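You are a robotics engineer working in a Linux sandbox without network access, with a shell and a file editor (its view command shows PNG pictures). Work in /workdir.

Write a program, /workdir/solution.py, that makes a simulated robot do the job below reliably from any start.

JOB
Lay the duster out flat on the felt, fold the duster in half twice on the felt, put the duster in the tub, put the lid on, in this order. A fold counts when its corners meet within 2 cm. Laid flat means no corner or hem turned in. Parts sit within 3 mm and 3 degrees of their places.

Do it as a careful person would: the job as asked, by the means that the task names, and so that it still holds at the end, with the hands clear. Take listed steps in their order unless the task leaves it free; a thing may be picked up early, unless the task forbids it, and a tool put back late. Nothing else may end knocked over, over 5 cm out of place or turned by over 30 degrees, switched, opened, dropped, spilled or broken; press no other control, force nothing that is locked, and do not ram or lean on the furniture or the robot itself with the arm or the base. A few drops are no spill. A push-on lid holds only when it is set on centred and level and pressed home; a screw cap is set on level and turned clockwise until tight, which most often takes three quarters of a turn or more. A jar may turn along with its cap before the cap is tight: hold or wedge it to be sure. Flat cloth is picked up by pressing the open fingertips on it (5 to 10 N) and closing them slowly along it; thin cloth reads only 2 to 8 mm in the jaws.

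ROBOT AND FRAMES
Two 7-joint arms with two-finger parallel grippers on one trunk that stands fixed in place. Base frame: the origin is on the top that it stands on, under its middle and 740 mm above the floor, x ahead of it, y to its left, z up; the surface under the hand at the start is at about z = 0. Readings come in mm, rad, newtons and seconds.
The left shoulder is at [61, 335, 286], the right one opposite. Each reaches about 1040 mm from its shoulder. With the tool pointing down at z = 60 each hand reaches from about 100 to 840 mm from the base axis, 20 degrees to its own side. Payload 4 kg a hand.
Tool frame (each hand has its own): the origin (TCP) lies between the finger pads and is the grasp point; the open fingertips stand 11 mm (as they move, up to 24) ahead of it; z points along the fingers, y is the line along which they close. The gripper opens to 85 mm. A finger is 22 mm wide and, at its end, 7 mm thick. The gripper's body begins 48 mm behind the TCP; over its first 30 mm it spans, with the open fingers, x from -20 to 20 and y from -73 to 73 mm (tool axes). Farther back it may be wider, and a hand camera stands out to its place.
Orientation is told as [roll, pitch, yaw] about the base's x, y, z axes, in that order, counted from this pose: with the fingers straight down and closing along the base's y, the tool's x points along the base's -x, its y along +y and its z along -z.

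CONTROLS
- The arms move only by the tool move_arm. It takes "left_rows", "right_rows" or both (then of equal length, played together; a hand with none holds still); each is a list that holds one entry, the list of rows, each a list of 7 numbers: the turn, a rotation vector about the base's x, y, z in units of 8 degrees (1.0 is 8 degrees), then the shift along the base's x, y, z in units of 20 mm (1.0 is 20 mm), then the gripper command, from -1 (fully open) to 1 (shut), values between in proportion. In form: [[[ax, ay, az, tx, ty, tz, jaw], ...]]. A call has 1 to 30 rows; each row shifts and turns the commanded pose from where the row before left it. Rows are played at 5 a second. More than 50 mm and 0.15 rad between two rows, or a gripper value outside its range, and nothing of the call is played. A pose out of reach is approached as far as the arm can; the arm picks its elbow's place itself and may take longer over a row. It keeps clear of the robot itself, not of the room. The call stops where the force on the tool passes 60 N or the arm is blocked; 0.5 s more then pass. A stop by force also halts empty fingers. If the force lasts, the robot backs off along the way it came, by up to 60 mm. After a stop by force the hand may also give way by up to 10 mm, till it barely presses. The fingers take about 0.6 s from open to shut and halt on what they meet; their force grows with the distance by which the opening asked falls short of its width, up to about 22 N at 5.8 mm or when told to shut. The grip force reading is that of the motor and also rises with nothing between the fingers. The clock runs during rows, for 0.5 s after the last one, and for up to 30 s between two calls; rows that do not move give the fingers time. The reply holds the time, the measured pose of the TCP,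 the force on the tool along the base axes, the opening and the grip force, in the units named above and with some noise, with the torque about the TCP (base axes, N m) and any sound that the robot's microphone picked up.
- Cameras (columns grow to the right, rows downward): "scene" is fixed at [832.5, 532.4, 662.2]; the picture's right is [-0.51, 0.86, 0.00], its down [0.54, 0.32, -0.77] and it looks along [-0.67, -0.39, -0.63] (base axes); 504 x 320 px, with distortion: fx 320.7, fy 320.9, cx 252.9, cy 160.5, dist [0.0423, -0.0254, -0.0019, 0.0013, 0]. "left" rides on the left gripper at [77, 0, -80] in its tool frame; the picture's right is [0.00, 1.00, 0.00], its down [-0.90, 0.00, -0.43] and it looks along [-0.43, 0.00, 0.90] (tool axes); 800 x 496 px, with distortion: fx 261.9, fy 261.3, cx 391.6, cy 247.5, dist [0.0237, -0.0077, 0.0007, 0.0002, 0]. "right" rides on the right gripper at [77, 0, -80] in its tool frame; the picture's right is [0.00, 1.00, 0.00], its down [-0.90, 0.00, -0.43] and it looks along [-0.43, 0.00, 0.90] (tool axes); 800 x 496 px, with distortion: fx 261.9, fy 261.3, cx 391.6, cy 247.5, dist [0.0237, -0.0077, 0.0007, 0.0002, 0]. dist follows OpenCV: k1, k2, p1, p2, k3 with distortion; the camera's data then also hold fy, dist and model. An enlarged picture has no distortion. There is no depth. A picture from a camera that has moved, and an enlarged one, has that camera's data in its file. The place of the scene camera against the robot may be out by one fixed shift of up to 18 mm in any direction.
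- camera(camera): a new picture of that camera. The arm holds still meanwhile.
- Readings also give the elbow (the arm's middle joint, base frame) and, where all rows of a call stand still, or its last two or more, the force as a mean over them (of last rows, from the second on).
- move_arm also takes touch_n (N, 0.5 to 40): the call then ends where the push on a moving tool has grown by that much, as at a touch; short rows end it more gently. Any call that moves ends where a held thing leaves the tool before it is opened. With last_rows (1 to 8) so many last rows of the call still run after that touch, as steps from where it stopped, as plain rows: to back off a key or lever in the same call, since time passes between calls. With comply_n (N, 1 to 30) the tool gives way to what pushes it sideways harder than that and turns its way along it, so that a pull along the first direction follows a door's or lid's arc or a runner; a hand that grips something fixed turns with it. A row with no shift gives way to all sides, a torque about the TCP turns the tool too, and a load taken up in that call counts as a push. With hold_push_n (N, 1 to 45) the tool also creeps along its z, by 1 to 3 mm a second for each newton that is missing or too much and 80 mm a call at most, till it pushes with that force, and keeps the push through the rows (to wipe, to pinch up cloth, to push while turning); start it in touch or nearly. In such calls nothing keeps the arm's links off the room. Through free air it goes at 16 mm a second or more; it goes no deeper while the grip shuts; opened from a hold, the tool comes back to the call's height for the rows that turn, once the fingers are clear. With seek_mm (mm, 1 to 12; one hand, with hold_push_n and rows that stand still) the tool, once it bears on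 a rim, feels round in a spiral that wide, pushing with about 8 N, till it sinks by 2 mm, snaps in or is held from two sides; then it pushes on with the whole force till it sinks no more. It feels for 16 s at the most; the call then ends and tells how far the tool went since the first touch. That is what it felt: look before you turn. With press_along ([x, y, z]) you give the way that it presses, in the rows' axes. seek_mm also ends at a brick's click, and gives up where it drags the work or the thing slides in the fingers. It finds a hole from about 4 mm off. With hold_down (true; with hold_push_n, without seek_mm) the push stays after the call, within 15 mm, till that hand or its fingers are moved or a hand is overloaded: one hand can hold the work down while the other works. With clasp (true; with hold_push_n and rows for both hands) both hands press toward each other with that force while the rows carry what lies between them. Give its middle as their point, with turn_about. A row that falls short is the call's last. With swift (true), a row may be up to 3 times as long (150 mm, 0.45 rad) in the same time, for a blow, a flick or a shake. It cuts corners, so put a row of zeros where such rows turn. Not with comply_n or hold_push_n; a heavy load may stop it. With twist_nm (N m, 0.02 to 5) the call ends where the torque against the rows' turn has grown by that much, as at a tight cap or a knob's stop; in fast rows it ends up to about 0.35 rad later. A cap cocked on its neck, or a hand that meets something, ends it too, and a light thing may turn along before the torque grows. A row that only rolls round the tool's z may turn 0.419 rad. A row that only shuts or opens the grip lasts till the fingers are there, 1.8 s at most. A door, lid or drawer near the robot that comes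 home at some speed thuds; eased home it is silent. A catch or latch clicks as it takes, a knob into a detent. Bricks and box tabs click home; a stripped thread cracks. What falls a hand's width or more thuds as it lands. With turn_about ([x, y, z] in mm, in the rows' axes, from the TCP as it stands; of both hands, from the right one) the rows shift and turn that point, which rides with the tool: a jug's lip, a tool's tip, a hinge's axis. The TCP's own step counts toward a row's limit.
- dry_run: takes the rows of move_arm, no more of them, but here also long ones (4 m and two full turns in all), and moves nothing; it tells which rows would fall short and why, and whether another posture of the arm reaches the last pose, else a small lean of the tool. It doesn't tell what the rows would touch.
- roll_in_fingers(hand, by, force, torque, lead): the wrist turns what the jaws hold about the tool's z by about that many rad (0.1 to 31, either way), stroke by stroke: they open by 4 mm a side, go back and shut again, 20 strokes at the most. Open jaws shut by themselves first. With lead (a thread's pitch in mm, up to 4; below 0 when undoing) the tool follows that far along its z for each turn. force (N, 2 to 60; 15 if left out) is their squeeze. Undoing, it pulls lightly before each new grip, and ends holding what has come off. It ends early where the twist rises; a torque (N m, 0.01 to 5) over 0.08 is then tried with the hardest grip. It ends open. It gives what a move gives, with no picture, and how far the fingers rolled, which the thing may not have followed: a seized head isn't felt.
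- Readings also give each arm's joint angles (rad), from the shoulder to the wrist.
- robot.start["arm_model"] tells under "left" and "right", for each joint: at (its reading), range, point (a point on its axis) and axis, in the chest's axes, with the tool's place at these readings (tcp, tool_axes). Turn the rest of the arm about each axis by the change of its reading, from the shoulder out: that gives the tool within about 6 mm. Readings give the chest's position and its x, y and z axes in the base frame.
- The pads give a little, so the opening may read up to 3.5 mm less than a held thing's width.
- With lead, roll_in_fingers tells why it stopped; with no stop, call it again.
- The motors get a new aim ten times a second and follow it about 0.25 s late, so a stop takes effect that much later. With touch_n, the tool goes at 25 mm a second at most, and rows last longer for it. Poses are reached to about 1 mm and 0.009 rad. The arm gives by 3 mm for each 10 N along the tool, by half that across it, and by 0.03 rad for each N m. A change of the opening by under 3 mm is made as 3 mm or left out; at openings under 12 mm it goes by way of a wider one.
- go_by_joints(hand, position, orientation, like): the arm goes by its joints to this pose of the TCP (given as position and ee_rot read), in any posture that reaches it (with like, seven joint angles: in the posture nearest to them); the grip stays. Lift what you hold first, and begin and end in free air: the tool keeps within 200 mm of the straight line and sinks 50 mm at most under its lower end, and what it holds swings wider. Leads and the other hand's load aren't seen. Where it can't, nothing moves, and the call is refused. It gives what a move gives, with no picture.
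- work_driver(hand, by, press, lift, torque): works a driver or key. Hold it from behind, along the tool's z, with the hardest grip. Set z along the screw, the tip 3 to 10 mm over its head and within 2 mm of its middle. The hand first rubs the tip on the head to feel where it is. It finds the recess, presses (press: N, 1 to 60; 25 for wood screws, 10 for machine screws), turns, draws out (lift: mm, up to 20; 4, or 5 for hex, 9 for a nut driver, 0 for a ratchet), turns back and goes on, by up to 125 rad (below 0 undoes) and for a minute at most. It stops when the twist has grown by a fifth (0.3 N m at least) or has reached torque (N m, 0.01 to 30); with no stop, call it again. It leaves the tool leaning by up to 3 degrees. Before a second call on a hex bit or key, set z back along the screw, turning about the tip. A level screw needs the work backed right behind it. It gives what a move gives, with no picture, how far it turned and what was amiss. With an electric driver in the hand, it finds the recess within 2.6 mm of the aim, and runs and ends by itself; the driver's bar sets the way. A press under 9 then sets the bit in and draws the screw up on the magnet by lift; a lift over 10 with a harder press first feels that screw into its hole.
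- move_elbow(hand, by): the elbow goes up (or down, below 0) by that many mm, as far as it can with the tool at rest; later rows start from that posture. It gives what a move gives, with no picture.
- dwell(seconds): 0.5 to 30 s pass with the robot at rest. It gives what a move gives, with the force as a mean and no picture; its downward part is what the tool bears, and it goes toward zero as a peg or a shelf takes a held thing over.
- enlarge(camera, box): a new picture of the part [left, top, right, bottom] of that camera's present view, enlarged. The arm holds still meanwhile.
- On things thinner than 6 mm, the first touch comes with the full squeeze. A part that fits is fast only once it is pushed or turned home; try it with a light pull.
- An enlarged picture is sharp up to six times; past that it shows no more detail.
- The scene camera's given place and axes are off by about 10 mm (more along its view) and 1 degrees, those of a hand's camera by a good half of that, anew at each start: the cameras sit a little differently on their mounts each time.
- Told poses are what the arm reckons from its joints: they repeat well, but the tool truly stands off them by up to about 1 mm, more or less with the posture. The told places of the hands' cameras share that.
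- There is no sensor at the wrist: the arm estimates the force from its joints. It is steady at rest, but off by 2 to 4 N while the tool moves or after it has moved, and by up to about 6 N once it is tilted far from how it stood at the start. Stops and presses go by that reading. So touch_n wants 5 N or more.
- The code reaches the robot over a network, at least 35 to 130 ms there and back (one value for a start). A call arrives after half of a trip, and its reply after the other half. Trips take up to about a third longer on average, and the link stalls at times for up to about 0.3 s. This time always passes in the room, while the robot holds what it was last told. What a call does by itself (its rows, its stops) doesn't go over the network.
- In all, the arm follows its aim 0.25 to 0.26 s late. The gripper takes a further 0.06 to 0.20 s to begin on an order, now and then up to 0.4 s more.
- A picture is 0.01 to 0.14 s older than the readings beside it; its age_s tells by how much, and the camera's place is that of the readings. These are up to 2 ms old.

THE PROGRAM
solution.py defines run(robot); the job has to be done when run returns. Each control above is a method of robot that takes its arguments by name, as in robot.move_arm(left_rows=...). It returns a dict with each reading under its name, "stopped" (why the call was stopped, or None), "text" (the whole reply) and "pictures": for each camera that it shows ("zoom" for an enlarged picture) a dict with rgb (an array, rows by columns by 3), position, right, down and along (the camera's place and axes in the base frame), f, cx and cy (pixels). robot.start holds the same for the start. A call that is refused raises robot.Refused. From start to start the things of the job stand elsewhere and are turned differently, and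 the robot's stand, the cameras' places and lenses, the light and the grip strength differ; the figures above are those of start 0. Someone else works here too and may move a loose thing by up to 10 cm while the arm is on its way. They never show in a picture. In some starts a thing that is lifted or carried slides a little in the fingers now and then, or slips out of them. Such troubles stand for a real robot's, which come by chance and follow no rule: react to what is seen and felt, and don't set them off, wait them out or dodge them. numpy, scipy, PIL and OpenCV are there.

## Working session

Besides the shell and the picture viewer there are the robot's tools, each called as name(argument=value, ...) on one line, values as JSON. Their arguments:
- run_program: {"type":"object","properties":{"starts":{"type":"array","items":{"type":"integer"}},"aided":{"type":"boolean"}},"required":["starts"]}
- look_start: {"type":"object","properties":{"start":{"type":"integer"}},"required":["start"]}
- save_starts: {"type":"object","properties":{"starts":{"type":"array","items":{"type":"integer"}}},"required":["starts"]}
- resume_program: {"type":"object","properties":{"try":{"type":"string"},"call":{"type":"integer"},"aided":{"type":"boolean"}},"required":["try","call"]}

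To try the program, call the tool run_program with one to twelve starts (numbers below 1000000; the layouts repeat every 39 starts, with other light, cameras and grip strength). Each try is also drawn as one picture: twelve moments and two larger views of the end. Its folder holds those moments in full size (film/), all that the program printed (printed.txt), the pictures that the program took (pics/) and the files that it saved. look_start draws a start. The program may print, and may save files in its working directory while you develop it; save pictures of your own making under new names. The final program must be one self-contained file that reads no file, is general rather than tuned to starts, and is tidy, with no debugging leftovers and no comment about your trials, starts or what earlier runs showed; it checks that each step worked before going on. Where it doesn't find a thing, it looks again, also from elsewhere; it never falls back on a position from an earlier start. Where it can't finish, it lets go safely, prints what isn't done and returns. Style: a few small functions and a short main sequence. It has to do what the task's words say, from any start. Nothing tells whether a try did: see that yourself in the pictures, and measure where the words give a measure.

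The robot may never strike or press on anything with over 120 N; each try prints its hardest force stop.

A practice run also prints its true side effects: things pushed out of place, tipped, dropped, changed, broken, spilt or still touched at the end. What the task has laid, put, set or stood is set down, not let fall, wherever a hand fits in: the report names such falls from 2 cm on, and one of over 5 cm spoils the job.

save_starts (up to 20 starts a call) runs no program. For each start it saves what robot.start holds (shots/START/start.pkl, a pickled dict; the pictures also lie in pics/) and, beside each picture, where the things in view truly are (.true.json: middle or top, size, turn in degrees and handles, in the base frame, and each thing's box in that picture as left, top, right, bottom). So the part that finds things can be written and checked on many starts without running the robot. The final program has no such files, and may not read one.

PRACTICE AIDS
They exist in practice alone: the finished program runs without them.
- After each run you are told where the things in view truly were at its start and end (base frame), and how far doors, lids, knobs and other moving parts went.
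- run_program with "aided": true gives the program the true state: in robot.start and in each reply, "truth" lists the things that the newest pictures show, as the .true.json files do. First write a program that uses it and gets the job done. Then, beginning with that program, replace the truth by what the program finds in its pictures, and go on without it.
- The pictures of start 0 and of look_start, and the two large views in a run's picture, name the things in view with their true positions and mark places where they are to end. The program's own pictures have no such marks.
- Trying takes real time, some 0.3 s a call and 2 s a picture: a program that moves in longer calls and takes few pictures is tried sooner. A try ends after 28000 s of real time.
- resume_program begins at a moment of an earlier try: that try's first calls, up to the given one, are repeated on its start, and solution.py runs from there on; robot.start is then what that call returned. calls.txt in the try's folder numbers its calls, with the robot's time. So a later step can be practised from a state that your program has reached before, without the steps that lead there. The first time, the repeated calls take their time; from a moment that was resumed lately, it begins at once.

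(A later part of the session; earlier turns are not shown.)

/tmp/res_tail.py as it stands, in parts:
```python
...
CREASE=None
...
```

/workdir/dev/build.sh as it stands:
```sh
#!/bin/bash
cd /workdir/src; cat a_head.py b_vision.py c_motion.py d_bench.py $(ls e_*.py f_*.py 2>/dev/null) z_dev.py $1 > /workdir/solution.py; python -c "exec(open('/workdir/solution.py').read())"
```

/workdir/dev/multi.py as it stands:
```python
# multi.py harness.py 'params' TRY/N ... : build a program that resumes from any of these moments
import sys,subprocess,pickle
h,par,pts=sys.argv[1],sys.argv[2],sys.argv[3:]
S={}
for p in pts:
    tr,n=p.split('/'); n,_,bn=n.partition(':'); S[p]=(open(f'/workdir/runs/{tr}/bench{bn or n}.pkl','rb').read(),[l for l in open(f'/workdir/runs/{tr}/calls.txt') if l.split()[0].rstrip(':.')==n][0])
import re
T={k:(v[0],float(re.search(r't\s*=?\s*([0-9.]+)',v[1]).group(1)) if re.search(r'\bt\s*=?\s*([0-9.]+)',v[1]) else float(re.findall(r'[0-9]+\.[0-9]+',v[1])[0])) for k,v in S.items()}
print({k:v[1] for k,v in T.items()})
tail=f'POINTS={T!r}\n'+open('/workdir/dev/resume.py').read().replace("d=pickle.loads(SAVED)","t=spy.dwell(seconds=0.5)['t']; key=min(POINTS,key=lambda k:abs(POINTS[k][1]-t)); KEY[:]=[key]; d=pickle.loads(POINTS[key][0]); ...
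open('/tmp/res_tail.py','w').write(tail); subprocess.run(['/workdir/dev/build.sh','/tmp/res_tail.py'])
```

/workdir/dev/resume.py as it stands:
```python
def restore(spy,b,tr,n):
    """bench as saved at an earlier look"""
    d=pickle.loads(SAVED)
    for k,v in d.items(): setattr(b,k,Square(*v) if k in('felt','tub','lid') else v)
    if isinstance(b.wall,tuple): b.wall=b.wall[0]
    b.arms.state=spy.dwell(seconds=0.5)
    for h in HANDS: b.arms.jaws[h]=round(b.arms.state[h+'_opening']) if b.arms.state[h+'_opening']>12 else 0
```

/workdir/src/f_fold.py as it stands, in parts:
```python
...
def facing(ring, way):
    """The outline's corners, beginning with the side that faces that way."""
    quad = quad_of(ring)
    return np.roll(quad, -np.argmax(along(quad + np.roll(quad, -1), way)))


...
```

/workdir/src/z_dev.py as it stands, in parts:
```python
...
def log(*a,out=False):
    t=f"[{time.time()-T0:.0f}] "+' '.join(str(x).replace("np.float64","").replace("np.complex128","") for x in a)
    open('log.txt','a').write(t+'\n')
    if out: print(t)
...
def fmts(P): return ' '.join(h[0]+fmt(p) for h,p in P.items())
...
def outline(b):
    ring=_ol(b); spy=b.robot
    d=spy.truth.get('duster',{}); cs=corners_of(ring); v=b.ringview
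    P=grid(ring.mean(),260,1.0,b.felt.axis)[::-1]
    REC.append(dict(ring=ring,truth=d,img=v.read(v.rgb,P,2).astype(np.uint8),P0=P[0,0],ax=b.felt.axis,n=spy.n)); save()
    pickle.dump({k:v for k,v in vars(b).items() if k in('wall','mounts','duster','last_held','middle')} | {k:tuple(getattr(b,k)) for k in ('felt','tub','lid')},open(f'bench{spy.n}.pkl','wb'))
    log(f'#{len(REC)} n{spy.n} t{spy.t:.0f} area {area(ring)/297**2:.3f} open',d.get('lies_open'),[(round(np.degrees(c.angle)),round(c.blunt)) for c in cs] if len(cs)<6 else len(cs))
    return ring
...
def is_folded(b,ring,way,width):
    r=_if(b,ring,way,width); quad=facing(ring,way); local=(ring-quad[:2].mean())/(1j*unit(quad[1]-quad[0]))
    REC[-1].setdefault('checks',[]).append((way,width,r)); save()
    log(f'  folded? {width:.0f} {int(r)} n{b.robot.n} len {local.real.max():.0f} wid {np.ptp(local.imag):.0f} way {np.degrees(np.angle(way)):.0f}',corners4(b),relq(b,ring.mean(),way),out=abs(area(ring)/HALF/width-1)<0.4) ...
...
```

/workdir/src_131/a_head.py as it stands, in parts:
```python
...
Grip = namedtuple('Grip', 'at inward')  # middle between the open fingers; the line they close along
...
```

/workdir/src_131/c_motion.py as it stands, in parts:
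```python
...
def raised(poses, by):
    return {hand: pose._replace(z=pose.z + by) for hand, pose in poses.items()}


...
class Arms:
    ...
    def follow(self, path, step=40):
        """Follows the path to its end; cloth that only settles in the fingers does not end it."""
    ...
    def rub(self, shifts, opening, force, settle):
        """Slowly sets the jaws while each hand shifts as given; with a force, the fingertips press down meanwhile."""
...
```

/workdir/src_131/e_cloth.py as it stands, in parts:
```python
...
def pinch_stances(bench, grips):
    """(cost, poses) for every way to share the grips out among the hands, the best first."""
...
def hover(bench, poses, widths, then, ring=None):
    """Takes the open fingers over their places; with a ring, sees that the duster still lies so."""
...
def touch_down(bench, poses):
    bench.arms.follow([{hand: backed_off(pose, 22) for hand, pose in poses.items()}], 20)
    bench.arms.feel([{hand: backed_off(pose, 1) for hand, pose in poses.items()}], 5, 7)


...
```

```bash
cd /workdir && cat dev/resume.py dev/common.py | cut -c1-220; cat > dev/h1.py <<'EOF'
def roll_top(b,ring,way,by,back,force,width=70):
    quad=facing(ring,way); at=quad[:2].mean()-back*way
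    cost,poses=pinch_stances(b,[Grip(at,1j*way)])[0]
    hover(b,poses,[width],()); touch_down(b,poses)
    b.arms.rub({h:by*way for h in poses},width,force,4)
    b.arms.follow([raised(b.arms.poses(poses),70)],25); log('roll',cost,fmts(poses),out=True)
def test(spy,b):
    restore(spy,b,0,0); ring=b.outline(); way=CREASE[1]; is_folded(b,ring,way,148.5)
    for by,back,force in ((10,25,5),(10,25,5),(-10,60,5),(15,60,5)):
        roll_top(b,ring,way,by,back,force); ring=b.outline(); is_folded(b,ring,way,148.5)
EOF
python dev/multi.py h1.py 'CREASE=list(np.exp(1j*np.radians([15,105])))' 121_start61/178:24
```

```text
def restore(spy,b,tr,n):
    """bench as saved at an earlier look"""
    d=pickle.loads(SAVED)
    for k,v in d.items(): setattr(b,k,Square(*v) if k in('felt','tub','lid') else v)
    if isinstance(b.wall,tuple): b.wall=b.wall[0]
    b.arms.state=spy.dwell(seconds=0.5)
    for h in HANDS: b.arms.jaws[h]=round(b.arms.state[h+'_opening']) if b.arms.state[h+'_opening']>12 else 0
def meet(spy):
    d=spy.truth.get('duster')
    if d: C=np.array(d['own_corners']); return [round(np.linalg.norm(C[i]-C[j])) for i,j in ((0,1),(1,2),(2,3),(3,0),(0,2),(1,3))]
K=[0]
def snap(b,tag,at,size=330,z=20):
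    p=b.robot.start.get('pictures',{}).get('scene') or SCENE.get('p') or SCENE.setdefault('p',b.robot.camera(camera='scene')['pictures']['scene'])
    d=xyz(at,z)-p['position']; r=d@p['along']; u=p['cx']+p['f']*(d@p['right'])/r; v=p['cy']+p['f']*(d@p['down'])/r; h=p['f']*size/r/2
    im=b.robot.enlarge(camera='scene',box=[int(max(0,u-h)),int(max(0,v-h*.66)),int(min(504,u+h)),int(min(320,v+h*.66))])['pictures']['zoom']['rgb']
    K[0]+=1; cv2.imwrite(f'x{K[0]:02d}_{tag}.png',np.asarray(im)[...,::-1])
SCENE={}
def rel(b,way,tag):
    """true corners in the frame of the way, from the hands' middle"""
    d=b.robot.truth.get('duster'); C=np.array(d['own_corners']); P=(C[:,0]+1j*C[:,1]); m=P.mean(); Q=(P-m)/way
    log(tag,'along',np.round(Q.real).astype(int).tolist(),'across',np.round(Q.imag).astype(int).tolist(),'z',C[:,2].astype(int).tolist(),'max',max(meet(b.robot)),out=True)
def tc(b): return np.array(b.robot.truth['duster']['own_corners'])
def own(b,hand,tag,box=(330,215,450,325)):
    im=b.robot.enlarge(camera=hand,box=list(box))['pictures']['zoom']['rgb']; K[0]+=1
    im=np.clip(255*(np.asarray(im)/255.)**0.6,0,255).astype(np.uint8); cv2.imwrite(f'x{K[0]:02d}_{tag}.png',im[...,::-1])
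def land(b,P,F=8):
    A=b.arms; A.follow([{h:backed_off(p,22) for h,p in P.items()}],20); A.feel([{h:backed_off(p,1) for h,p in P.items()}],5,F)
{'121_start61/178:24': 332.2}
```

resume_program(try="121_start61", call=178, aided=true)

```text
start 61: the program ran to its end; ended at 395 s after 41 calls; force stops 0; side effects: none; picture: runs/133_start61/film.png
truly, at the start (base frame, mm): duster middle [190.0, 95.0, 16.0], its own corners [[292.0, 111.0, 1.0], [260.0, 24.0, 6.0], [116.0, 127.0, 1.0], [179.0, 187.0, 1.0]], 27% lying open; felt top [474.0, 276.0, 0.0], turned 45.0 degrees; duster tub top [773.0, 429.0, 4.0], turned 51.0 degrees; tub middle [773.0, 429.0, 25.0], turned 51.0 degrees; tub lid middle [538.0, 570.0, 17.0], turned -167.0 degrees
truly, at the end (base frame, mm): duster middle [391.0, 305.0, 3.0], its own corners [[337.0, 221.0, 1.0], [340.0, 218.0, 1.0], [343.0, 216.0, 5.0], [334.0, 233.0, 1.0]], 26% lying open; felt top [474.0, 276.0, 0.0], turned 45.0 degrees; duster tub top [773.0, 429.0, 4.0], turned 51.0 degrees; tub middle [773.0, 429.0, 25.0], turned 51.0 degrees; tub lid middle [538.0, 570.0, 17.0], turned -167.0 degrees
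[4]   folded? 148 1 n5 len 151 wid 151 way 105 [5, 5, 19, 11, 9, 16] [(74, -70), (75, -68), (76, -52), (77, -63)]
[18] roll 0.0 l(390,330,0 y-75 l0)
[21]   folded? 148 1 n14 len 151 wid 150 way 105 [5, 5, 19, 11, 9, 16] [(72, -72), (75, -69), (76, -65), (76, -53)]
[34] roll 0.0 l(388,339,0 y-75 l0)
[37]   folded? 148 1 n23 len 151 wid 150 way 105 [5, 5, 19, 11, 9, 15] [(72, -72), (74, -69), (76, -54), (77, -65)]
[50] roll 0.0 l(395,314,0 y-75 l0)
[53]   folded? 148 1 n32 len 151 wid 150 way 105 [5, 5, 20, 12, 9, 17] [(72, -72), (74, -69), (77, -65), (77, -53)]
[65] roll 0.0 l(398,306,0 y-75 l0)
[69]   folded? 148 1 n41 len 151 wid 151 way 105 [4, 5, 20, 12, 9, 16] [(72, -73), (75, -70), (76, -54), (77, -66)]
[69] end t 395.0 calls 41 [(0.25), (0.25), (0.25), (0.25), (0.25)]
```

```bash
cd /workdir; ls; wc -l src/*; cat src/a_head.py src/b_vision.py
```

```text
dev
pics
runs
shots
solution.py
src
src_080
src_096
src_097
src_098
src_108
src_121
src_131
start0
view
   65 src/a_head.py
  202 src/b_vision.py
  201 src/c_motion.py
  228 src/d_bench.py
  400 src/e_cloth.py
  208 src/f_fold.py
  251 src/f_tub.py
  146 src/z_dev.py
 1701 total
"""Spread the duster on the felt, fold it twice, put it in the tub and put the lid on.

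Places and directions on the table are complex numbers (x + iy, mm, base frame); angles are in rad.
"""
from collections import namedtuple
from contextlib import suppress
from itertools import permutations, product

import cv2
import numpy as np
from scipy.ndimage import gaussian_filter1d, maximum_filter1d
from scipy.optimize import least_squares
from scipy.spatial.transform import Rotation

Square = namedtuple('Square', 'at axis side')
Kind = namedtuple('Kind', 'name side top edge_colour')  # edge_colour: RGB mix that rises on leaving it
Pose = namedtuple('Pose', 'at z yaw lean')  # of the shut fingertips; lean points the way they slant
Grip = namedtuple('Grip', 'at inward')  # middle between the open fingers; the line they close along
Corner = namedtuple('Corner', 'at inward angle blunt index')
Lay = namedtuple('Lay', 'length run behind spots')  # what hangs; how far it is drawn; hands to its middle; (cost, middle, way)s
Move = namedtuple('Move', 'grips ahead lay')  # ahead points from the cloth to the side that it is held by

FELT = Kind('felt', 420, 0, (1, 0, -1))
TUB = Kind('tub', 190, 50, (0, 0, -1))
FULL_TUB = TUB._replace(name='tub with the duster')
LID = Kind('lid', 192, 10, (2, -2, 0))
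SEATED_LID = LID._replace(top=53)
DUSTER_SIDE = 297
FELT_TO_WALL = 540
PATIENCE = 2400  # seconds for the work on the duster
QUARTERS = 1j ** np.arange(4)

HANDS = ('left', 'right')
OTHER = {'left': 'right', 'right': 'left'}
SHOULDER = {'left': 61 + 335j, 'right': 61 - 335j}
SHOULDER_Z, UPPER_ARM, FOREARM, WRIST_TO_TIP, TCP_TO_TIP, OPEN = 286, 421, 314, 333, 24, 85
MAST = -12 + 0j


class Hitch(Exception):
    """A step went wrong in a way that another try may mend."""


def unit(v):
    return v / abs(v)


def along(v, direction):
    return (v * np.conj(direction)).real


def xyz(at, z):
    return np.stack(np.broadcast_arrays(np.real(at), np.imag(at), z), -1).astype(float)


def grid(centre, half, step, axis=1):
    line = np.arange(-half, half + step / 2, step)
    return centre + axis * (line[None, :] + 1j * line[:, None])


def outside(square, points):
    """How far the points lie outside the square; below zero inside it."""
    local = (points - square.at) / square.axis
    return np.maximum(abs(local.real), abs(local.imag)) - square.side / 2


# ---------------------------------------------------------------- pictures

class View:
    """A picture with its camera's geometry; `mount` corrects the camera's told place and axes."""

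    def __init__(self, picture, mount=np.zeros(6)):
        self.picture, self.mount = picture, mount
        self.rgb = np.asarray(picture['rgb'], np.float32)
        self.red, self.blue, self.light = tones(self.rgb)
        self.wood = (abs(self.red) < 0.08) & (abs(self.blue) < 0.1) & (self.light > -0.35)
        self.warm = (self.red > -0.13) & (self.red < 0.15) & (self.light > -1.6)

    def frame(self, mount):
        told = np.array([self.picture[k] for k in ('right', 'down', 'along')], float)
        axes = Rotation.from_rotvec(mount[3:] / 1000).as_matrix() @ told
        return np.array(self.picture['position']) + mount[:3] @ told, axes

    def rays(self, points, z):
        place, axes = self.frame(self.mount)
        return (xyz(points, z) - place) @ axes.T

    def landing(self, rays, z, mount):
        place, axes = self.frame(mount)
        ways = rays @ axes
        hits = place + ways * ((z - place[2]) / ways[:, 2])[:, None]
        return hits[:, 0] + 1j * hits[:, 1]

    def read(self, image, points, z):
        """The image's values at these points of the level plane z; zero where they are not in view."""
        lens, rays = self.picture, self.rays(points, z)
        x, y = (rays[..., i] / np.maximum(rays[..., 2], 1) for i in (0, 1))
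        k1, k2, p1, p2 = lens.get('dist', np.zeros(5))[:4]
        r2 = x * x + y * y
        radial = 1 + k1 * r2 + k2 * r2 * r2
        u = lens['cx'] + lens['f'] * (x * radial + 2 * p1 * x * y + p2 * (r2 + 2 * x * x))
        v = lens['cy'] + lens.get('fy', lens['f']) * (y * radial + 2 * p2 * x * y + p1 * (r2 + 2 * y * y))
        u[r2 > 3.5] = -9
        return cv2.remap(np.float32(image), np.float32(u), np.float32(v), cv2.INTER_LINEAR)

    def shows(self, kind):
        """Which pixels have that thing's colour."""
        if kind.name == 'lid':
            return self.red < -0.35
        grey = (abs(self.red + 0.19) < 0.08) & (abs(self.blue - 0.36) < 0.14)
        if kind is FELT:
            return grey & (abs(self.light + 0.5) < 0.4)
        return grey & (self.light > 0) | (kind is FULL_TUB) & self.warm & (self.blue < -0.16)


def tones(rgb):
    """Log redness, blueness and lightness of each pixel, counted from those of the wooden top."""
    log = np.log(cv2.GaussianBlur(rgb, (0, 0), 0.7) + 4)
    tone = np.dstack([log[..., 0] - log[..., 1], log[..., 2] - log[..., 1], log[..., 1]])
    sample, wood = tone[::4, ::4].reshape(-1, 3), np.array([0.19, -0.37, 5.1])
    for spread in (0.15, 0.1, 0.07):
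        like = sample[(abs(sample - wood) < [spread, spread, 0.4]).all(1)]
        if len(like) > 100:
            wood = np.median(like, 0)
    return np.moveaxis(tone - wood.astype(np.float32), -1, 0)


def search(views, kind, around, radius):
    """The square of that kind that fits the views best, to some mm, or None."""
    step = 6
    points = grid(around, radius + kind.side * 0.7, step)
    votes = sum(view.read(view.shows(kind) - (1.0 * view.wood if kind is FELT else 0.5 * ~view.shows(kind)), points, kind.top)
                for view in views)
    size, box = len(points), round(kind.side / step) | 1
    middle, found = (size - 1) / 2, []
    for degrees in range(0, 90, 2):
        turned = cv2.warpAffine(votes, cv2.getRotationMatrix2D((middle, middle), degrees, 1), (size, size))
        inner, outer = (cv2.boxFilter(turned, -1, (n, n), normalize=False, borderType=cv2.BORDER_CONSTANT)
                        for n in (box, box + 8))
        _, score, _, (col, row) = cv2.minMaxLoc(2 * inner - outer)
        axis = np.exp(1j * np.radians(degrees))
        found.append((score, Square(around + axis * step * complex(col - middle, row - middle), axis, kind.side)))
    score, square = max(found, key=lambda entry: entry[0])
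    return square if score > 0.3 * box * box else None


def edge_rays(view, kind, square, span):
    """Camera rays to the colour edges near the square's sides, and the side that each belongs to."""
    offsets = np.arange(-span - 2, span + 2.1, 0.5)
    sides = np.repeat(QUARTERS, 40)
    feet = square.side * (0.5 + 1j * np.tile(np.linspace(-0.46, 0.46, 40), 4))
    points = square.at + square.axis * sides[:, None] * (feet[:, None] + offsets)
    profile = view.read(view.rgb @ np.float32(kind.edge_colour), points, kind.top)
    in_view = view.read(view.light > -1.2, points, kind.top)[:, :len(offsets) // 2 + 4].min(1) > 0.9
    slope = gaussian_filter1d(profile, 1.5, axis=1, order=1)
    rows, peak = np.arange(len(feet)), slope[:, 3:-3].argmax(1) + 3
    before, top, after = (slope[rows, peak + k] for k in (-1, 0, 1))
    shift = 0.5 * np.clip((before - after) / np.minimum(2 * (before - 2 * top + after), -1e-6), -1, 1)
    good = in_view & (top > 3)
    return view.rays(points[rows, peak] + square.axis * sides * shift, kind.top)[good], sides[good]


def refine(views, kind, square, calibrate=False):
    """Fits the square to its edges: with its apparent size, or else with the camera's mount. None if unseen."""
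    for span in (16, 7, 3):
        edges = [edge_rays(view, kind, square, span) for view in views]

        def misses(x):
            mount = x[3:] if calibrate else views[0].mount
            side = kind.side if calibrate else x[3]
            gaps = [along(view.landing(rays, kind.top, mount) - complex(*x[:2]), sides * np.exp(1j * x[2])) - side / 2
                    for view, (rays, sides) in zip(views, edges)]
            softened = np.arcsinh(np.concatenate(gaps) * 9 / span) * span / 9
            return np.r_[softened, x[3:] / 8 if calibrate else (side - kind.side) / 20]

        start = [square.at.real, square.at.imag, np.angle(square.axis), *(views[0].mount if calibrate else [square.side])]
        fit = least_squares(misses, start, x_scale='jac')
        square = Square(complex(*fit.x[:2]), np.exp(1j * fit.x[2]), kind.side if calibrate else fit.x[3])
        for view in views if calibrate else ():
            view.mount = fit.x[3:]
    return square if (abs(fit.fun) < 0.6).sum() > 50 * len(views) else None


def locate(view, kind, around, radius):
    """The square of that kind near that place, as exactly as the view shows it, or None."""
    rough = search([view], kind, around, radius)
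    return rough and (refine([view], kind, rough) or rough)


def strayed(view, kind, square):
    """Whether the view shows much of that thing beside the place where it should be."""
    points = grid(square.at, kind.side / 2 + 100, 5, square.axis)
    seen = view.read(view.shows(kind), points, 0) * view.read(view.shows(kind), points, kind.top)
    return seen[outside(square, points) > 12].sum() * 5 ** 2 > 1000


def duster_ring(views, around, radius, step, felt, tub):
    """The duster's outline on the table as points 2 mm apart, anticlockwise, or None."""
    points = grid(around, radius, step)
    limit = np.where(outside(felt, points) < -3 * step, 0.03, -0.16)
    mask = np.zeros(points.shape, bool)
    for view in views:
        mask |= (view.read(view.blue, points, 2) < limit) & (view.read(view.warm, points, 2) > 0.5)
    if tub:
        mask &= outside(tub, points) > 0
    mask = cv2.morphologyEx(np.uint8(mask), cv2.MORPH_OPEN, np.ones((2, 2) if step > 3 else (3, 3)))
    contours = cv2.findContours(mask, cv2.RETR_EXTERNAL, cv2.CHAIN_APPROX_NONE)[0]
    contour = max(contours, key=cv2.contourArea, default=None)
    if contour is None or cv2.contourArea(contour) * step ** 2 < 3000:
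        return None
    ring = gaussian_filter1d(points[contour[:, 0, 1], contour[:, 0, 0]], 1, mode='wrap')
    ring = ring if area(ring) > 0 else ring[::-1]
    way = np.cumsum(abs(ring - np.roll(ring, 1)))
    return np.interp(np.arange(0, way[-1], 2), way, ring, period=way[-1])


def area(ring):
    return (np.conj(ring) * np.roll(ring, -1)).imag.sum() / 2


def corners_of(ring):
    """The outline's jutting corners in their order; blunt is how much of the tip is missing."""
    turn = np.angle((np.roll(ring, -12) - ring) / (ring - np.roll(ring, 12)))
    corners = []
    for index in np.flatnonzero((turn > 0.5) & (turn == maximum_filter1d(turn, 19, mode='wrap'))):
        near = np.roll(ring, -index)
        before, after = near[-13:-5].mean(), near[6:14].mean()
        back, forth = unit(near[-23:-15].mean() - before), unit(near[16:24].mean() - after)
        angle = np.angle(back / forth) % (2 * np.pi)
        if 0.2 < angle < 2.7:
            inward = unit(back + forth)
            tip = min(near[np.arange(-8, 9)], key=lambda point: along(point, inward))
            corners.append(Corner(tip, inward, angle, along(tip - crossing(before, back, after, forth), inward), index))
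    return corners


def sides_of(ring, corners):
    """(corner, next corner, how far the outline between them strays from straight) all round."""
    for a, b in zip(corners, corners[1:] + corners[:1]):
        if a is not b:
            points = np.roll(ring, -a.index)[:(b.index - a.index) % len(ring)]
            yield a, b, abs(along(points - a.at, 1j * unit(b.at - a.at))).max()


def quad_of(ring):
    """Where the lines along the four sides of a roughly oblong outline meet, anticlockwise, a longest side first."""
    box = cv2.boxPoints(cv2.minAreaRect(np.float32(np.c_[ring.real, ring.imag]))) @ [1, 1j]
    ends = sorted(np.argmin(abs(ring - corner)) for corner in box)
    lines = []
    for first, last in zip(ends, ends[1:] + [ends[0] + len(ring)]):
        stretch = np.take(ring, np.linspace(first, last + 1, 40).astype(int), mode='wrap')
        lines.append((stretch[5:20].mean(), stretch[20:35].mean() - stretch[5:20].mean()))
    quad = np.array([crossing(*lines[k - 1], *lines[k]) for k in range(4)])
    return np.roll(quad, -np.argmax(abs(np.roll(quad, -1) - quad)))


def crossing(point, way, other_point, other_way):
    return point + way * along(other_point - point, 1j * other_way) / (along(way, 1j * other_way) or 1e-9)


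def still_there(view, ring, near, slack):
    """Whether the duster's outline near that place is still where the ring has it."""
    outward = -1j * unit(np.roll(ring, -3) - np.roll(ring, 3))
    points = (ring + outward * np.array([[-slack], [slack]]))[:, abs(ring - near) < 170]
    inner, outer = view.read(view.blue < -0.16, points, 2) > 0.5
    clear = view.read(view.light > -1, points, 2).min(0) > 0.9
    return ((~inner | outer) & clear).sum() <= 0.3 * clear.sum() + 2
```

```bash
cd /workdir; cat src/c_motion.py src/d_bench.py
```

```text
# ---------------------------------------------------------------- arms

# Balls (x, y, height over the fingertips, radius) that cover a hand with its camera.
HAND_BALLS = np.array([(0, y * side, z, r) for y, z, r in ((20, 12, 10), (32, 50, 18), (44, 85, 20)) for side in (1, -1)]
                      + [(0, 0, z, 42) for z in (115, 165, 220, 275, 333)]
                      + [(-77, 0, 112, 24), (36, 0, 130, 22), (-60, 20, 195, 30), (-60, -20, 195, 30)], float)
MAST_BALLS = np.array([(-10, 0, 30, 46), (35, 0, 90, 26), (-20, 0, 90, 30), (-70, 0, 90, 26), (-110, 0, 90, 26)]
                      + [(-15 - 0.27 * z, 0, 100 + z, 20) for z in range(30, 700, 45)], float)
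BASE_BALLS = np.array([(60, y, z, 48) for y in (330, -330) for z in range(30, 320, 55)], float)
JOINT_7_SENSE = {'left': -1, 'right': 1}
ANY_LEAN = [0j] + [size * np.exp(1j * way) for size in np.arange(0.15, 0.95, 0.15) for way in np.arange(12) * np.pi / 6]
SIDE_LEAN = 0.12 * np.array([0, 1, -1, 2, -2, 3, -3, 4, -4, 5, -5])
OUT = 14  # the cost from which a pose or a plan is not tried


def tilt(lean):
    return Rotation.from_rotvec([lean.imag, -lean.real, 0])


def attitude(pose):
    return tilt(complex(pose.lean)) * Rotation.from_rotvec([0, 0, pose.yaw])


def backed_off(pose, distance):
    x, y, z = attitude(pose).apply([0, 0, distance])
    return pose._replace(at=pose.at + complex(x, y), z=pose.z + z)


def raised(poses, by):
    return {hand: pose._replace(z=pose.z + by) for hand, pose in poses.items()}


def between(a, b, share):
    return Pose(*(p + (q - p) * share for p, q in zip(a, b)))


def distance(a, b):
    return np.hypot(abs(b.at - a.at), b.z - a.z)


def bearing(hand, at):
    return np.angle(at - SHOULDER[hand])


def wound(hand, at, yaw):
    """The same yaw, wound so that it lies in the last joint's range."""
    return bearing(hand, at) - (bearing(hand, at) - yaw) % (2 * np.pi)


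def arm_balls(hand, pose):
    """Balls that cover the hand and the arm with its elbow up, and how far the posture nears the arm's limits."""
    turn = attitude(pose).as_matrix()
    tip, shoulder = xyz(pose.at, pose.z), xyz(SHOULDER[hand], SHOULDER_Z)
    wrist = tip + turn[:, 2] * WRIST_TO_TIP
    out, span = complex(*(wrist - shoulder)[:2]), np.linalg.norm(wrist - shoulder)
    rise = np.arctan2(wrist[2] - SHOULDER_Z, abs(out)) + np.arccos(
        np.clip((span ** 2 + UPPER_ARM ** 2 - FOREARM ** 2) / (2 * span * UPPER_ARM), -1, 1))
    elbow = shoulder + UPPER_ARM * xyz(unit(out) * np.cos(rise), np.sin(rise))
    bend = np.arccos((elbow - wrist) @ turn[:, 2] / np.linalg.norm(elbow - wrist))
    excess = [(span - 700) / 10, (320 - span) / 15, (bend - 1.85) / 0.06, (-UPPER_ARM * np.cos(rise) - 40) / 25,
              (abs(pose.yaw - np.angle(out) + np.pi) - 2.2) / 0.2, (abs(np.angle(out)) - 2.4) / 0.2]
    links = np.vstack([np.linspace(wrist, elbow, 6)[1:], np.linspace(elbow, shoulder, 7)[1:-1]])
    hand_part = np.c_[tip + HAND_BALLS[:, :3] @ turn.T, HAND_BALLS[:, 3]]
    return np.vstack([hand_part, np.c_[links, np.full(len(links), 46)]]), excess


def gap(a, b):
    return (np.linalg.norm(a[:, None, :3] - b[None, :, :3], axis=2) - a[:, None, 3] - b[None, :, 3]).min()


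def crowding(poses):
    """The cost of the two arms being near each other or crossed."""
    if len(poses) < 2:
        return 0
    balls = [arm_balls(hand, pose)[0] for hand, pose in poses.items()]
    for arm in balls:
        arm[len(HAND_BALLS):, 3] += 20
    ways = {hand: pose.at - SHOULDER[hand] for hand, pose in poses.items()}
    crossed = all(along(SHOULDER[OTHER[hand]] - SHOULDER[hand], 1j * way) * along(poses[OTHER[hand]].at - SHOULDER[hand], 1j * way) < 0
                  for hand, way in ways.items())
    return max(0, (25 - gap(*balls)) / 7) ** 2 + 8 * crossed


class Arms:
    """Moves the hands along paths: lists of {hand: Pose}."""

    def __init__(self, robot):
        self.robot, self.state = robot, robot.start
        self.jaws = {hand: OPEN for hand in HANDS}

    def pose(self, hand):
        turn = Rotation.from_euler('xyz', self.state[hand + '_ee_rot'])
        down = turn.apply([0, 0, -1])
        x, y, z = self.state[hand + '_position'] + TCP_TO_TIP * down
        lean = complex(*down[:2]) / np.sinc(np.arccos(np.clip(-down[2], -1, 1)) / np.pi)
        yaw = (tilt(lean).inv() * turn).as_rotvec()[2]
        near = bearing(hand, complex(x, y)) - np.pi + JOINT_7_SENSE[hand] * self.state[hand + '_joint angles'][6]
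        return Pose(complex(x, y), z, near + np.angle(np.exp(1j * (yaw - near))), lean)

    def poses(self, hands=HANDS):
        return {hand: self.pose(hand) for hand in hands}

    def holds(self, hand):
        return self.jaws[hand] == 0 and self.state[hand + '_opening'] > 0.5

    def rows(self, path, step, turn):
        now, rows = self.poses({hand for stop in path for hand in stop}), {}
        for stop in path:
            goals = {**now, **stop}
            count = max(max(distance(a, b) / step, (abs(b.yaw - a.yaw) + abs(b.lean - a.lean)) / turn)
                        for a, b in zip(now.values(), goals.values()))
            for hand in now:
                poses = [between(now[hand], goals[hand], share) for share in np.linspace(0, 1, int(count) + 2)]
                places = np.array([xyz(*backed_off(pose, TCP_TO_TIP)[:2]) for pose in poses])
                turns = [(attitude(b) * attitude(a).inv()).as_rotvec(degrees=True) for a, b in zip(poses, poses[1:])]
                rows.setdefault(hand, []).extend(
                    np.r_[t / 8, shift / 20, 1 - 2 * self.jaws[hand] / OPEN].tolist() for t, shift in zip(turns, np.diff(places, axis=0)))
            now = goals
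        return rows

    def can_follow(self, path):
        for coarse in (1, 2, 4, 8):
            rows = self.rows(path, 120 * coarse, 0.5 * coarse)
            if max(map(len, rows.values())) <= 30:
                break
        try:
            reply = self.robot.dry_run(**{hand + '_rows': [some] for hand, some in rows.items()})
        except self.robot.Refused:
            return False
        return not any('fall short' in key for key in reply)

    def play(self, rows, **options):
        """Plays the rows; tells why they were stopped, if they were."""
        for first in range(0, max(map(len, rows.values())), 30):
            self.state = self.robot.move_arm(**{hand + '_rows': [some[first:first + 30]] for hand, some in rows.items()}, **options)
            if self.state['stopped']:
                return self.state['stopped']

    def follow(self, path, step=40):
        """Follows the path to its end; cloth that only settles in the fingers does not end it."""
        holders = [hand for hand in HANDS if self.holds(hand)]
        stopped = self.play(self.rows(path, step, 0.14))
        if not all(map(self.holds, holders)):
            raise Hitch('the duster slipped out of the fingers')
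        if stopped and holders and 'left the tool' in stopped:
            hand = holders[0]
            now, stops = self.pose(hand), [stop[hand] for stop in path if hand in stop]
            detours = [distance(a, now) + distance(now, b) - distance(a, b) for a, b in zip(stops, stops[1:])] + [10]
            return self.follow(path[(np.argmin(detours) + 1) % len(detours):], step)
        for hand, goal in path[-1].items():
            pose = self.pose(hand)
            if stopped or abs(pose.at - goal.at) > 8 or abs(pose.z - goal.z) > 15 or abs(pose.yaw - goal.yaw) > 0.1:
                raise Hitch(f'the {hand} hand did not get there: {stopped}')

    def feel(self, path, step, force):
        """Follows the path until a hand feels this force; tells whether it did."""
        return bool(self.play(self.rows(path, step, 0.14), touch_n=force))

    def set_jaws(self, hands, opening):
        self.jaws.update({hand: opening for hand in hands})
        self.play({hand: [[0] * 6 + [1 - 2 * opening / OPEN]] * 2 for hand in hands})

    def rub(self, shifts, opening, force, settle):
        """Slowly sets the jaws while each hand shifts as given; with a force, the fingertips press down meanwhile."""
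        change = max(abs(self.jaws[hand] - opening) for hand in shifts)
        rows, count = {}, int(change // 4.5) + 1 if change else 8
        for hand, shift in shifts.items():
            widths = np.r_[[self.jaws[hand]] * settle, np.linspace(self.jaws[hand], opening, count + 1)[1:], [opening] * 2]
            steps = np.r_[[0] * settle, [shift / count] * count, 0, 0] + 0.12 * (-1) ** np.arange(len(widths))
            rows[hand] = [[0, 0, 0, s.real / 20, s.imag / 20, 0, 1 - 2 * w / OPEN] for s, w in zip(steps + 0j, widths)]
            self.jaws[hand] = opening
        self.play(rows, **{'hold_push_n': force} if force else {})

    def right_elbows(self, hands):
        for hand in hands:
            wrist = backed_off(self.pose(hand), WRIST_TO_TIP).at
            elbow = complex(*self.state[hand + '_elbow'][:2])
            if abs(along(elbow - SHOULDER[hand], 1j * unit(wrist - SHOULDER[hand]))) > 90:
                try:
                    self.state = self.robot.move_elbow(hand=hand, by=150)
                except self.robot.Refused:
                    pass


def air_way(hand, start, goal, height, swing):
    """Up to the height, across and down. Across is straight, or a swing round the shoulder at this share of the reach."""
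    a, b = (pose._replace(z=max(pose.z, height)) for pose in (start, goal))
    way = [between(a, b, share) for share in np.linspace(0, 1, 4)]
    if swing:
        arc = np.exp(np.linspace(np.log(a.at - SHOULDER[hand]), np.log(b.at - SHOULDER[hand]), 4)) * [1, swing, swing, 1]
        way = [pose._replace(at=SHOULDER[hand] + at) for pose, at in zip(way, arc)]
    return way + [goal]


def air_paths(now, goals):
    """Paths through the air, the plainest first: the hands together, then one after the other."""
    for orders in ([None], list(permutations(goals)) * (len(goals) > 1)):
        for swings, height, order in product(product((0, 1, 0.65), repeat=len(goals)), (130, 300), orders):
            legs = {hand: air_way(hand, now[hand], goals[hand], height, swing) for hand, swing in zip(goals, swings)}
            yield [{hand: pose} for hand in order for pose in legs[hand]] if order else [dict(zip(legs, stop)) for stop in zip(*legs.values())]


# ---------------------------------------------------------------- the workplace

class Bench:
    """What is known of the table and the things on it, and the hands that work there."""

    def __init__(self, robot):
        self.robot, self.arms = robot, Arms(robot)
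        self.random = np.random.default_rng(0)
        self.mounts, self.creeps, self.last_held, self.hitches = {}, {}, [], 0
        self.felt = self.tub = self.lid = self.wall = self.duster = self.middle = self.view = self.drape = self.hem = None

    def has_time(self):
        self.arms.state = self.robot.dwell(seconds=0.5)
        return self.arms.state['t'] < PATIENCE

    def strain(self, hand, pose):
        """The cost of a pose, from the arm's limits and from nearness to things; 0 is easy."""
        balls, excess = arm_balls(hand, pose)
        at, z, radius = balls[:, 0] + 1j * balls[:, 1], balls[:, 2], balls[:, 3]
        gaps = [gap(balls, MAST_BALLS) - 10, gap(balls[:len(HAND_BALLS)], BASE_BALLS) - 10, (z - radius)[4:].min(),
                FELT_TO_WALL - 50 - (along(at - self.felt.at, self.wall) + radius).max()]
        for thing, top in ((self.tub, TUB.top), (self.lid, LID.top)):
            if thing and outside(thing, pose.at) > -35:
                gaps.append((np.hypot(np.maximum(outside(thing, at), 0), np.maximum(z - top, 0)) - radius).min() - 14)
        return sum(max(0, e) ** 2 for e in excess + [(12 - g) / 5 for g in gaps])

    def stance(self, hand, pose, leans=ANY_LEAN, back=0):
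        """(cost, pose) for the easiest of these leans, added to the pose's own and then backed off along the tool."""
        best = np.inf, pose
        for lean in leans:
            if abs(lean) ** 2 * 6 >= best[0]:
                break
            leant = backed_off(pose._replace(lean=pose.lean + lean), back)
            best = min(best, (abs(lean) ** 2 * 6 + self.strain(hand, leant), leant), key=cost_of)
        return best

    def trouble(self, path):
        """The worst strain and crowding on the way along the path."""
        now, worst = self.arms.poses(), 0
        for stop in path:
            goal = {**now, **stop}
            for share in (0.34, 0.67, 1) if goal != now else ():
                poses = {hand: between(now[hand], goal[hand], share) for hand in HANDS}
                worst = max(worst, crowding(poses) + sum(self.strain(hand, poses[hand]) for hand in stop))
            now = goal
        return worst

    def travel(self, goals):
        """Takes the hands through the air to these poses, by a way that is clear of the room and the robot."""
        now, found = self.arms.poses(), []
        if max(self.strain(hand, goal) for hand, goal in goals.items()) > 2 * OUT:
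            raise Hitch('there is no room for the arm')
        bound = max(crowding({**now, **ends}) + sum(self.strain(hand, ends[hand]) for hand in goals) for ends in (now, goals))
        for path in air_paths(now, goals):
            cost = self.trouble(path) - bound
            if cost > 1:
                found.append((cost, path))
            elif self.arms.can_follow(path):
                break
        else:
            path = next((path for cost, path in sorted(found, key=cost_of)[:5] if cost < OUT and self.arms.can_follow(path)), None)
            if not path:
                raise Hitch('no clear way for the ' + ' and '.join(goals) + ' arm')
        self.arms.follow(path)
        self.arms.right_elbows(goals)

    def resting(self, hand, busy):
        """A pose for this hand that is out of the way of the other one's poses."""
        now, taken = self.arms.pose(hand), np.vstack([arm_balls(OTHER[hand], pose)[0] for pose in busy])

        def cost(pose):
            strain = max(self.strain(hand, stop) for stop in air_way(hand, now, pose, 130, 1)[1:])
            apart = gap(arm_balls(hand, pose)[0], taken)
            return strain + abs(pose.at - now.at) / 300 - min(abs(pose.at - busy[0].at), 450) / 60 - min(apart, 150) / 15
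        places = SHOULDER[hand] + 380 * np.exp(1j * np.radians(np.arange(-105, 106, 15)))
        return min([Pose(at, 230, bearing(hand, at) - np.pi, 0j) for at in places] + [now] * int(now.z > 150), key=cost)

    def go(self, goals, then=()):
        """Takes hands to their goals, and an idle hand out of the way of these and of the path that follows."""
        for idle in set(HANDS) - set(goals):
            rest = self.resting(idle, [stop[OTHER[idle]] for stop in (goals, *then)])
            if rest != self.arms.pose(idle):
                goals = {**goals, idle: rest}
        try:
            self.travel(goals)
        except Hitch:
            self.make_room(goals)
            self.travel(goals)

    def make_room(self, goals):
        """Takes the empty hands apart; one that finds no clear way makes a short step to where it is less cramped."""
        for hand in [hand for hand in HANDS * 2 if not self.arms.holds(hand)]:
            now, other = self.arms.pose(hand), OTHER[hand]
            try:
                self.travel({hand: self.resting(hand, [self.arms.pose(other), goals.get(other, self.arms.pose(other))])})
            except Hitch:
                steps = [now._replace(at=now.at + 80 * way, z=max(now.z, 100)) for way in np.exp(1j * np.pi / 4 * np.arange(8))]
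                steps.sort(key=lambda step: self.trouble([{hand: step}]) + self.strain(hand, step) - abs(step.at - self.arms.pose(other).at) / 50)
                for step in steps[:3]:
                    if self.arms.can_follow([{hand: step}]):
                        self.arms.follow([{hand: step}], 20)
                        break

    def outlooks(self, at, back, hands=HANDS, axis=None):
        """(cost, hand, pose) for looking down on a place, the best first."""
        found = []
        for hand, way in product(hands, (axis or self.felt.axis) * QUARTERS):
            yaw = wound(hand, at, np.angle(way))
            cost, pose = self.stance(hand, Pose(at + way * (300 - back) / 3.5, 0, yaw, 0j), back=back)
            x, y, _ = attitude(pose).apply([-77, 0, 104])
            cost += (abs(pose.at + complex(x, y) - at) / 80) ** 2 + abs(yaw - self.arms.pose(hand).yaw) / 4
            found.append((cost + abs(at - SHOULDER[hand]) / 500 + (hand not in self.mounts), hand, pose))
        return sorted(found, key=cost_of)

    def picture(self, camera, close=False):
        if close:
            picture = self.robot.enlarge(camera=camera, box=[140, 0, 660, 322])['pictures']['zoom']
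        else:
            picture = self.robot.camera(camera=camera)['pictures'][camera]
        return View(picture, self.mounts.get(camera, np.zeros(6)))

    def view_from(self, outlooks, close=True):
        """A picture from the first of these outlooks that a hand gets to."""
        for _, hand, pose in outlooks[:4]:
            self.arms.jaws[hand] = OPEN
            try:
                self.go({hand: pose})
            except Hitch:
                continue
            self.view = self.picture(hand, close)
            return self.view
        raise Hitch('no hand gets to look there')

    def all_views(self):
        return [self.picture(camera) for camera in ('scene',) + HANDS]

    def calibrate(self, hand):
        """Finds the felt exactly, and how the hand's camera sits on its mount, from views of the felt's edges."""
        views, outlooks = [], self.outlooks(self.felt.at, 380, [hand])
        ordered = sorted(outlooks[:3], key=lambda outlook: outlook[2].yaw)
        if abs(ordered[0][2].yaw - self.arms.pose(hand).yaw) > abs(ordered[-1][2].yaw - self.arms.pose(hand).yaw):
            ordered.reverse()
        for outlook in ordered:
            try:
                views.append(self.view_from([outlook], close=False))
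            except Hitch:
                continue
        felt = len(views) > 1 and search(views, FELT, self.felt.at, 120)
        felt = felt and refine(views, FELT, felt, calibrate=True)
        if not felt:
            raise Hitch('the felt is not seen from above')
        self.felt, self.mounts[hand] = felt, views[0].mount
        return views

    def look_down(self, at, back, axis=None):
        """A close view of the place from above, by a calibrated camera."""
        hand = self.outlooks(at, back, axis=axis)[0][1]
        if hand not in self.mounts:
            self.calibrate(hand)
        return self.view_from(self.outlooks(at, back, [hand], axis))

    def measure(self, kind, guess):
        """The tub's or the lid's exact place, looked for near the guess and then all over the table."""
        for _ in range(4):
            if guess:
                view = self.look_down(guess.at, 235 + kind.top, guess.axis)
                seen = search([view], kind, guess.at, 130)
                exact = seen and abs(seen.at - guess.at) < 30 and refine([view], kind, seen)
                if exact and abs(exact.side - kind.side) < 9:
                    return exact
            guess = guess and seen or search(self.all_views(), kind, self.felt.at, 550)
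        raise Hitch(f'the {kind.name} is not to be seen')

    def keep_track(self, view):
        """Measures the tub or the lid anew if the view shows it away from its place."""
        for name, kind in (('tub', TUB), ('lid', LID)):
            if strayed(view, kind, getattr(self, name)):
                with suppress(Hitch):
                    setattr(self, name, self.measure(kind, getattr(self, name)))
                    plan_lays(self)

    def outline(self):
        """The duster's outline from above; it is looked for where it was last and then all over the table."""
        for _ in range(5):
            ring = duster_ring([self.look_down(self.duster, 300)], self.duster, 330, 1.2, self.felt, self.tub)
            if ring is not None and abs(ring.mean() - self.duster) < 70:
                self.duster = ring.mean()
                self.keep_track(self.view)
                return ring
            if ring is None:
                ring = duster_ring(self.all_views(), self.felt.at, 650, 4, self.felt, self.tub)
            self.duster = self.felt.at + 300 * self.random.normal(size=2) @ [1, 1j] if ring is None else ring.mean()
        raise Hitch('the duster is not to be seen')


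def cost_of(entry):
    return entry[0]


def survey(bench):
    """Looks for the things, and where one is missed, again with the cameras higher up and turned."""
    for turn in (0.6, -0.6, 1.2, 0):
        try:
            return find_things(bench)
        except Hitch:
            bench.arms.play(bench.arms.rows([{hand: pose._replace(z=330, yaw=bearing(hand, pose.at) - np.pi + turn)
                                              for hand, pose in bench.arms.poses().items()}], 40, 0.14))
    find_things(bench)


def find_things(bench):
    """Finds the felt, the wall, the tub, the lid and the duster."""
    views = bench.all_views()
    felt = bench.felt = search(views, FELT, 300, 700)
    if not felt:
        raise Hitch('the felt is not to be seen')
    tub, lid = search(views, TUB, felt.at, 450), search(views, LID, felt.at, 550)
    # The felt lies at the table's front edge, so nothing stands beyond that side; the wall is opposite.
    standing = np.array([MAST, *SHOULDER.values()] + [thing.at for thing in (tub, lid) if thing]) - felt.at
    bench.wall = -min(felt.axis * QUARTERS, key=lambda way: along(standing, way).max())
    views += bench.calibrate(bench.outlooks((tub or felt).at, 285)[0][1])
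    bench.tub = bench.measure(TUB, tub)
    bench.lid = bench.measure(LID, search(views, LID, felt.at, 550))
    ring = duster_ring(views, felt.at, 650, 4, bench.felt, bench.tub)
    bench.duster = felt.at if ring is None else ring.mean()
    plan_lays(bench)
```

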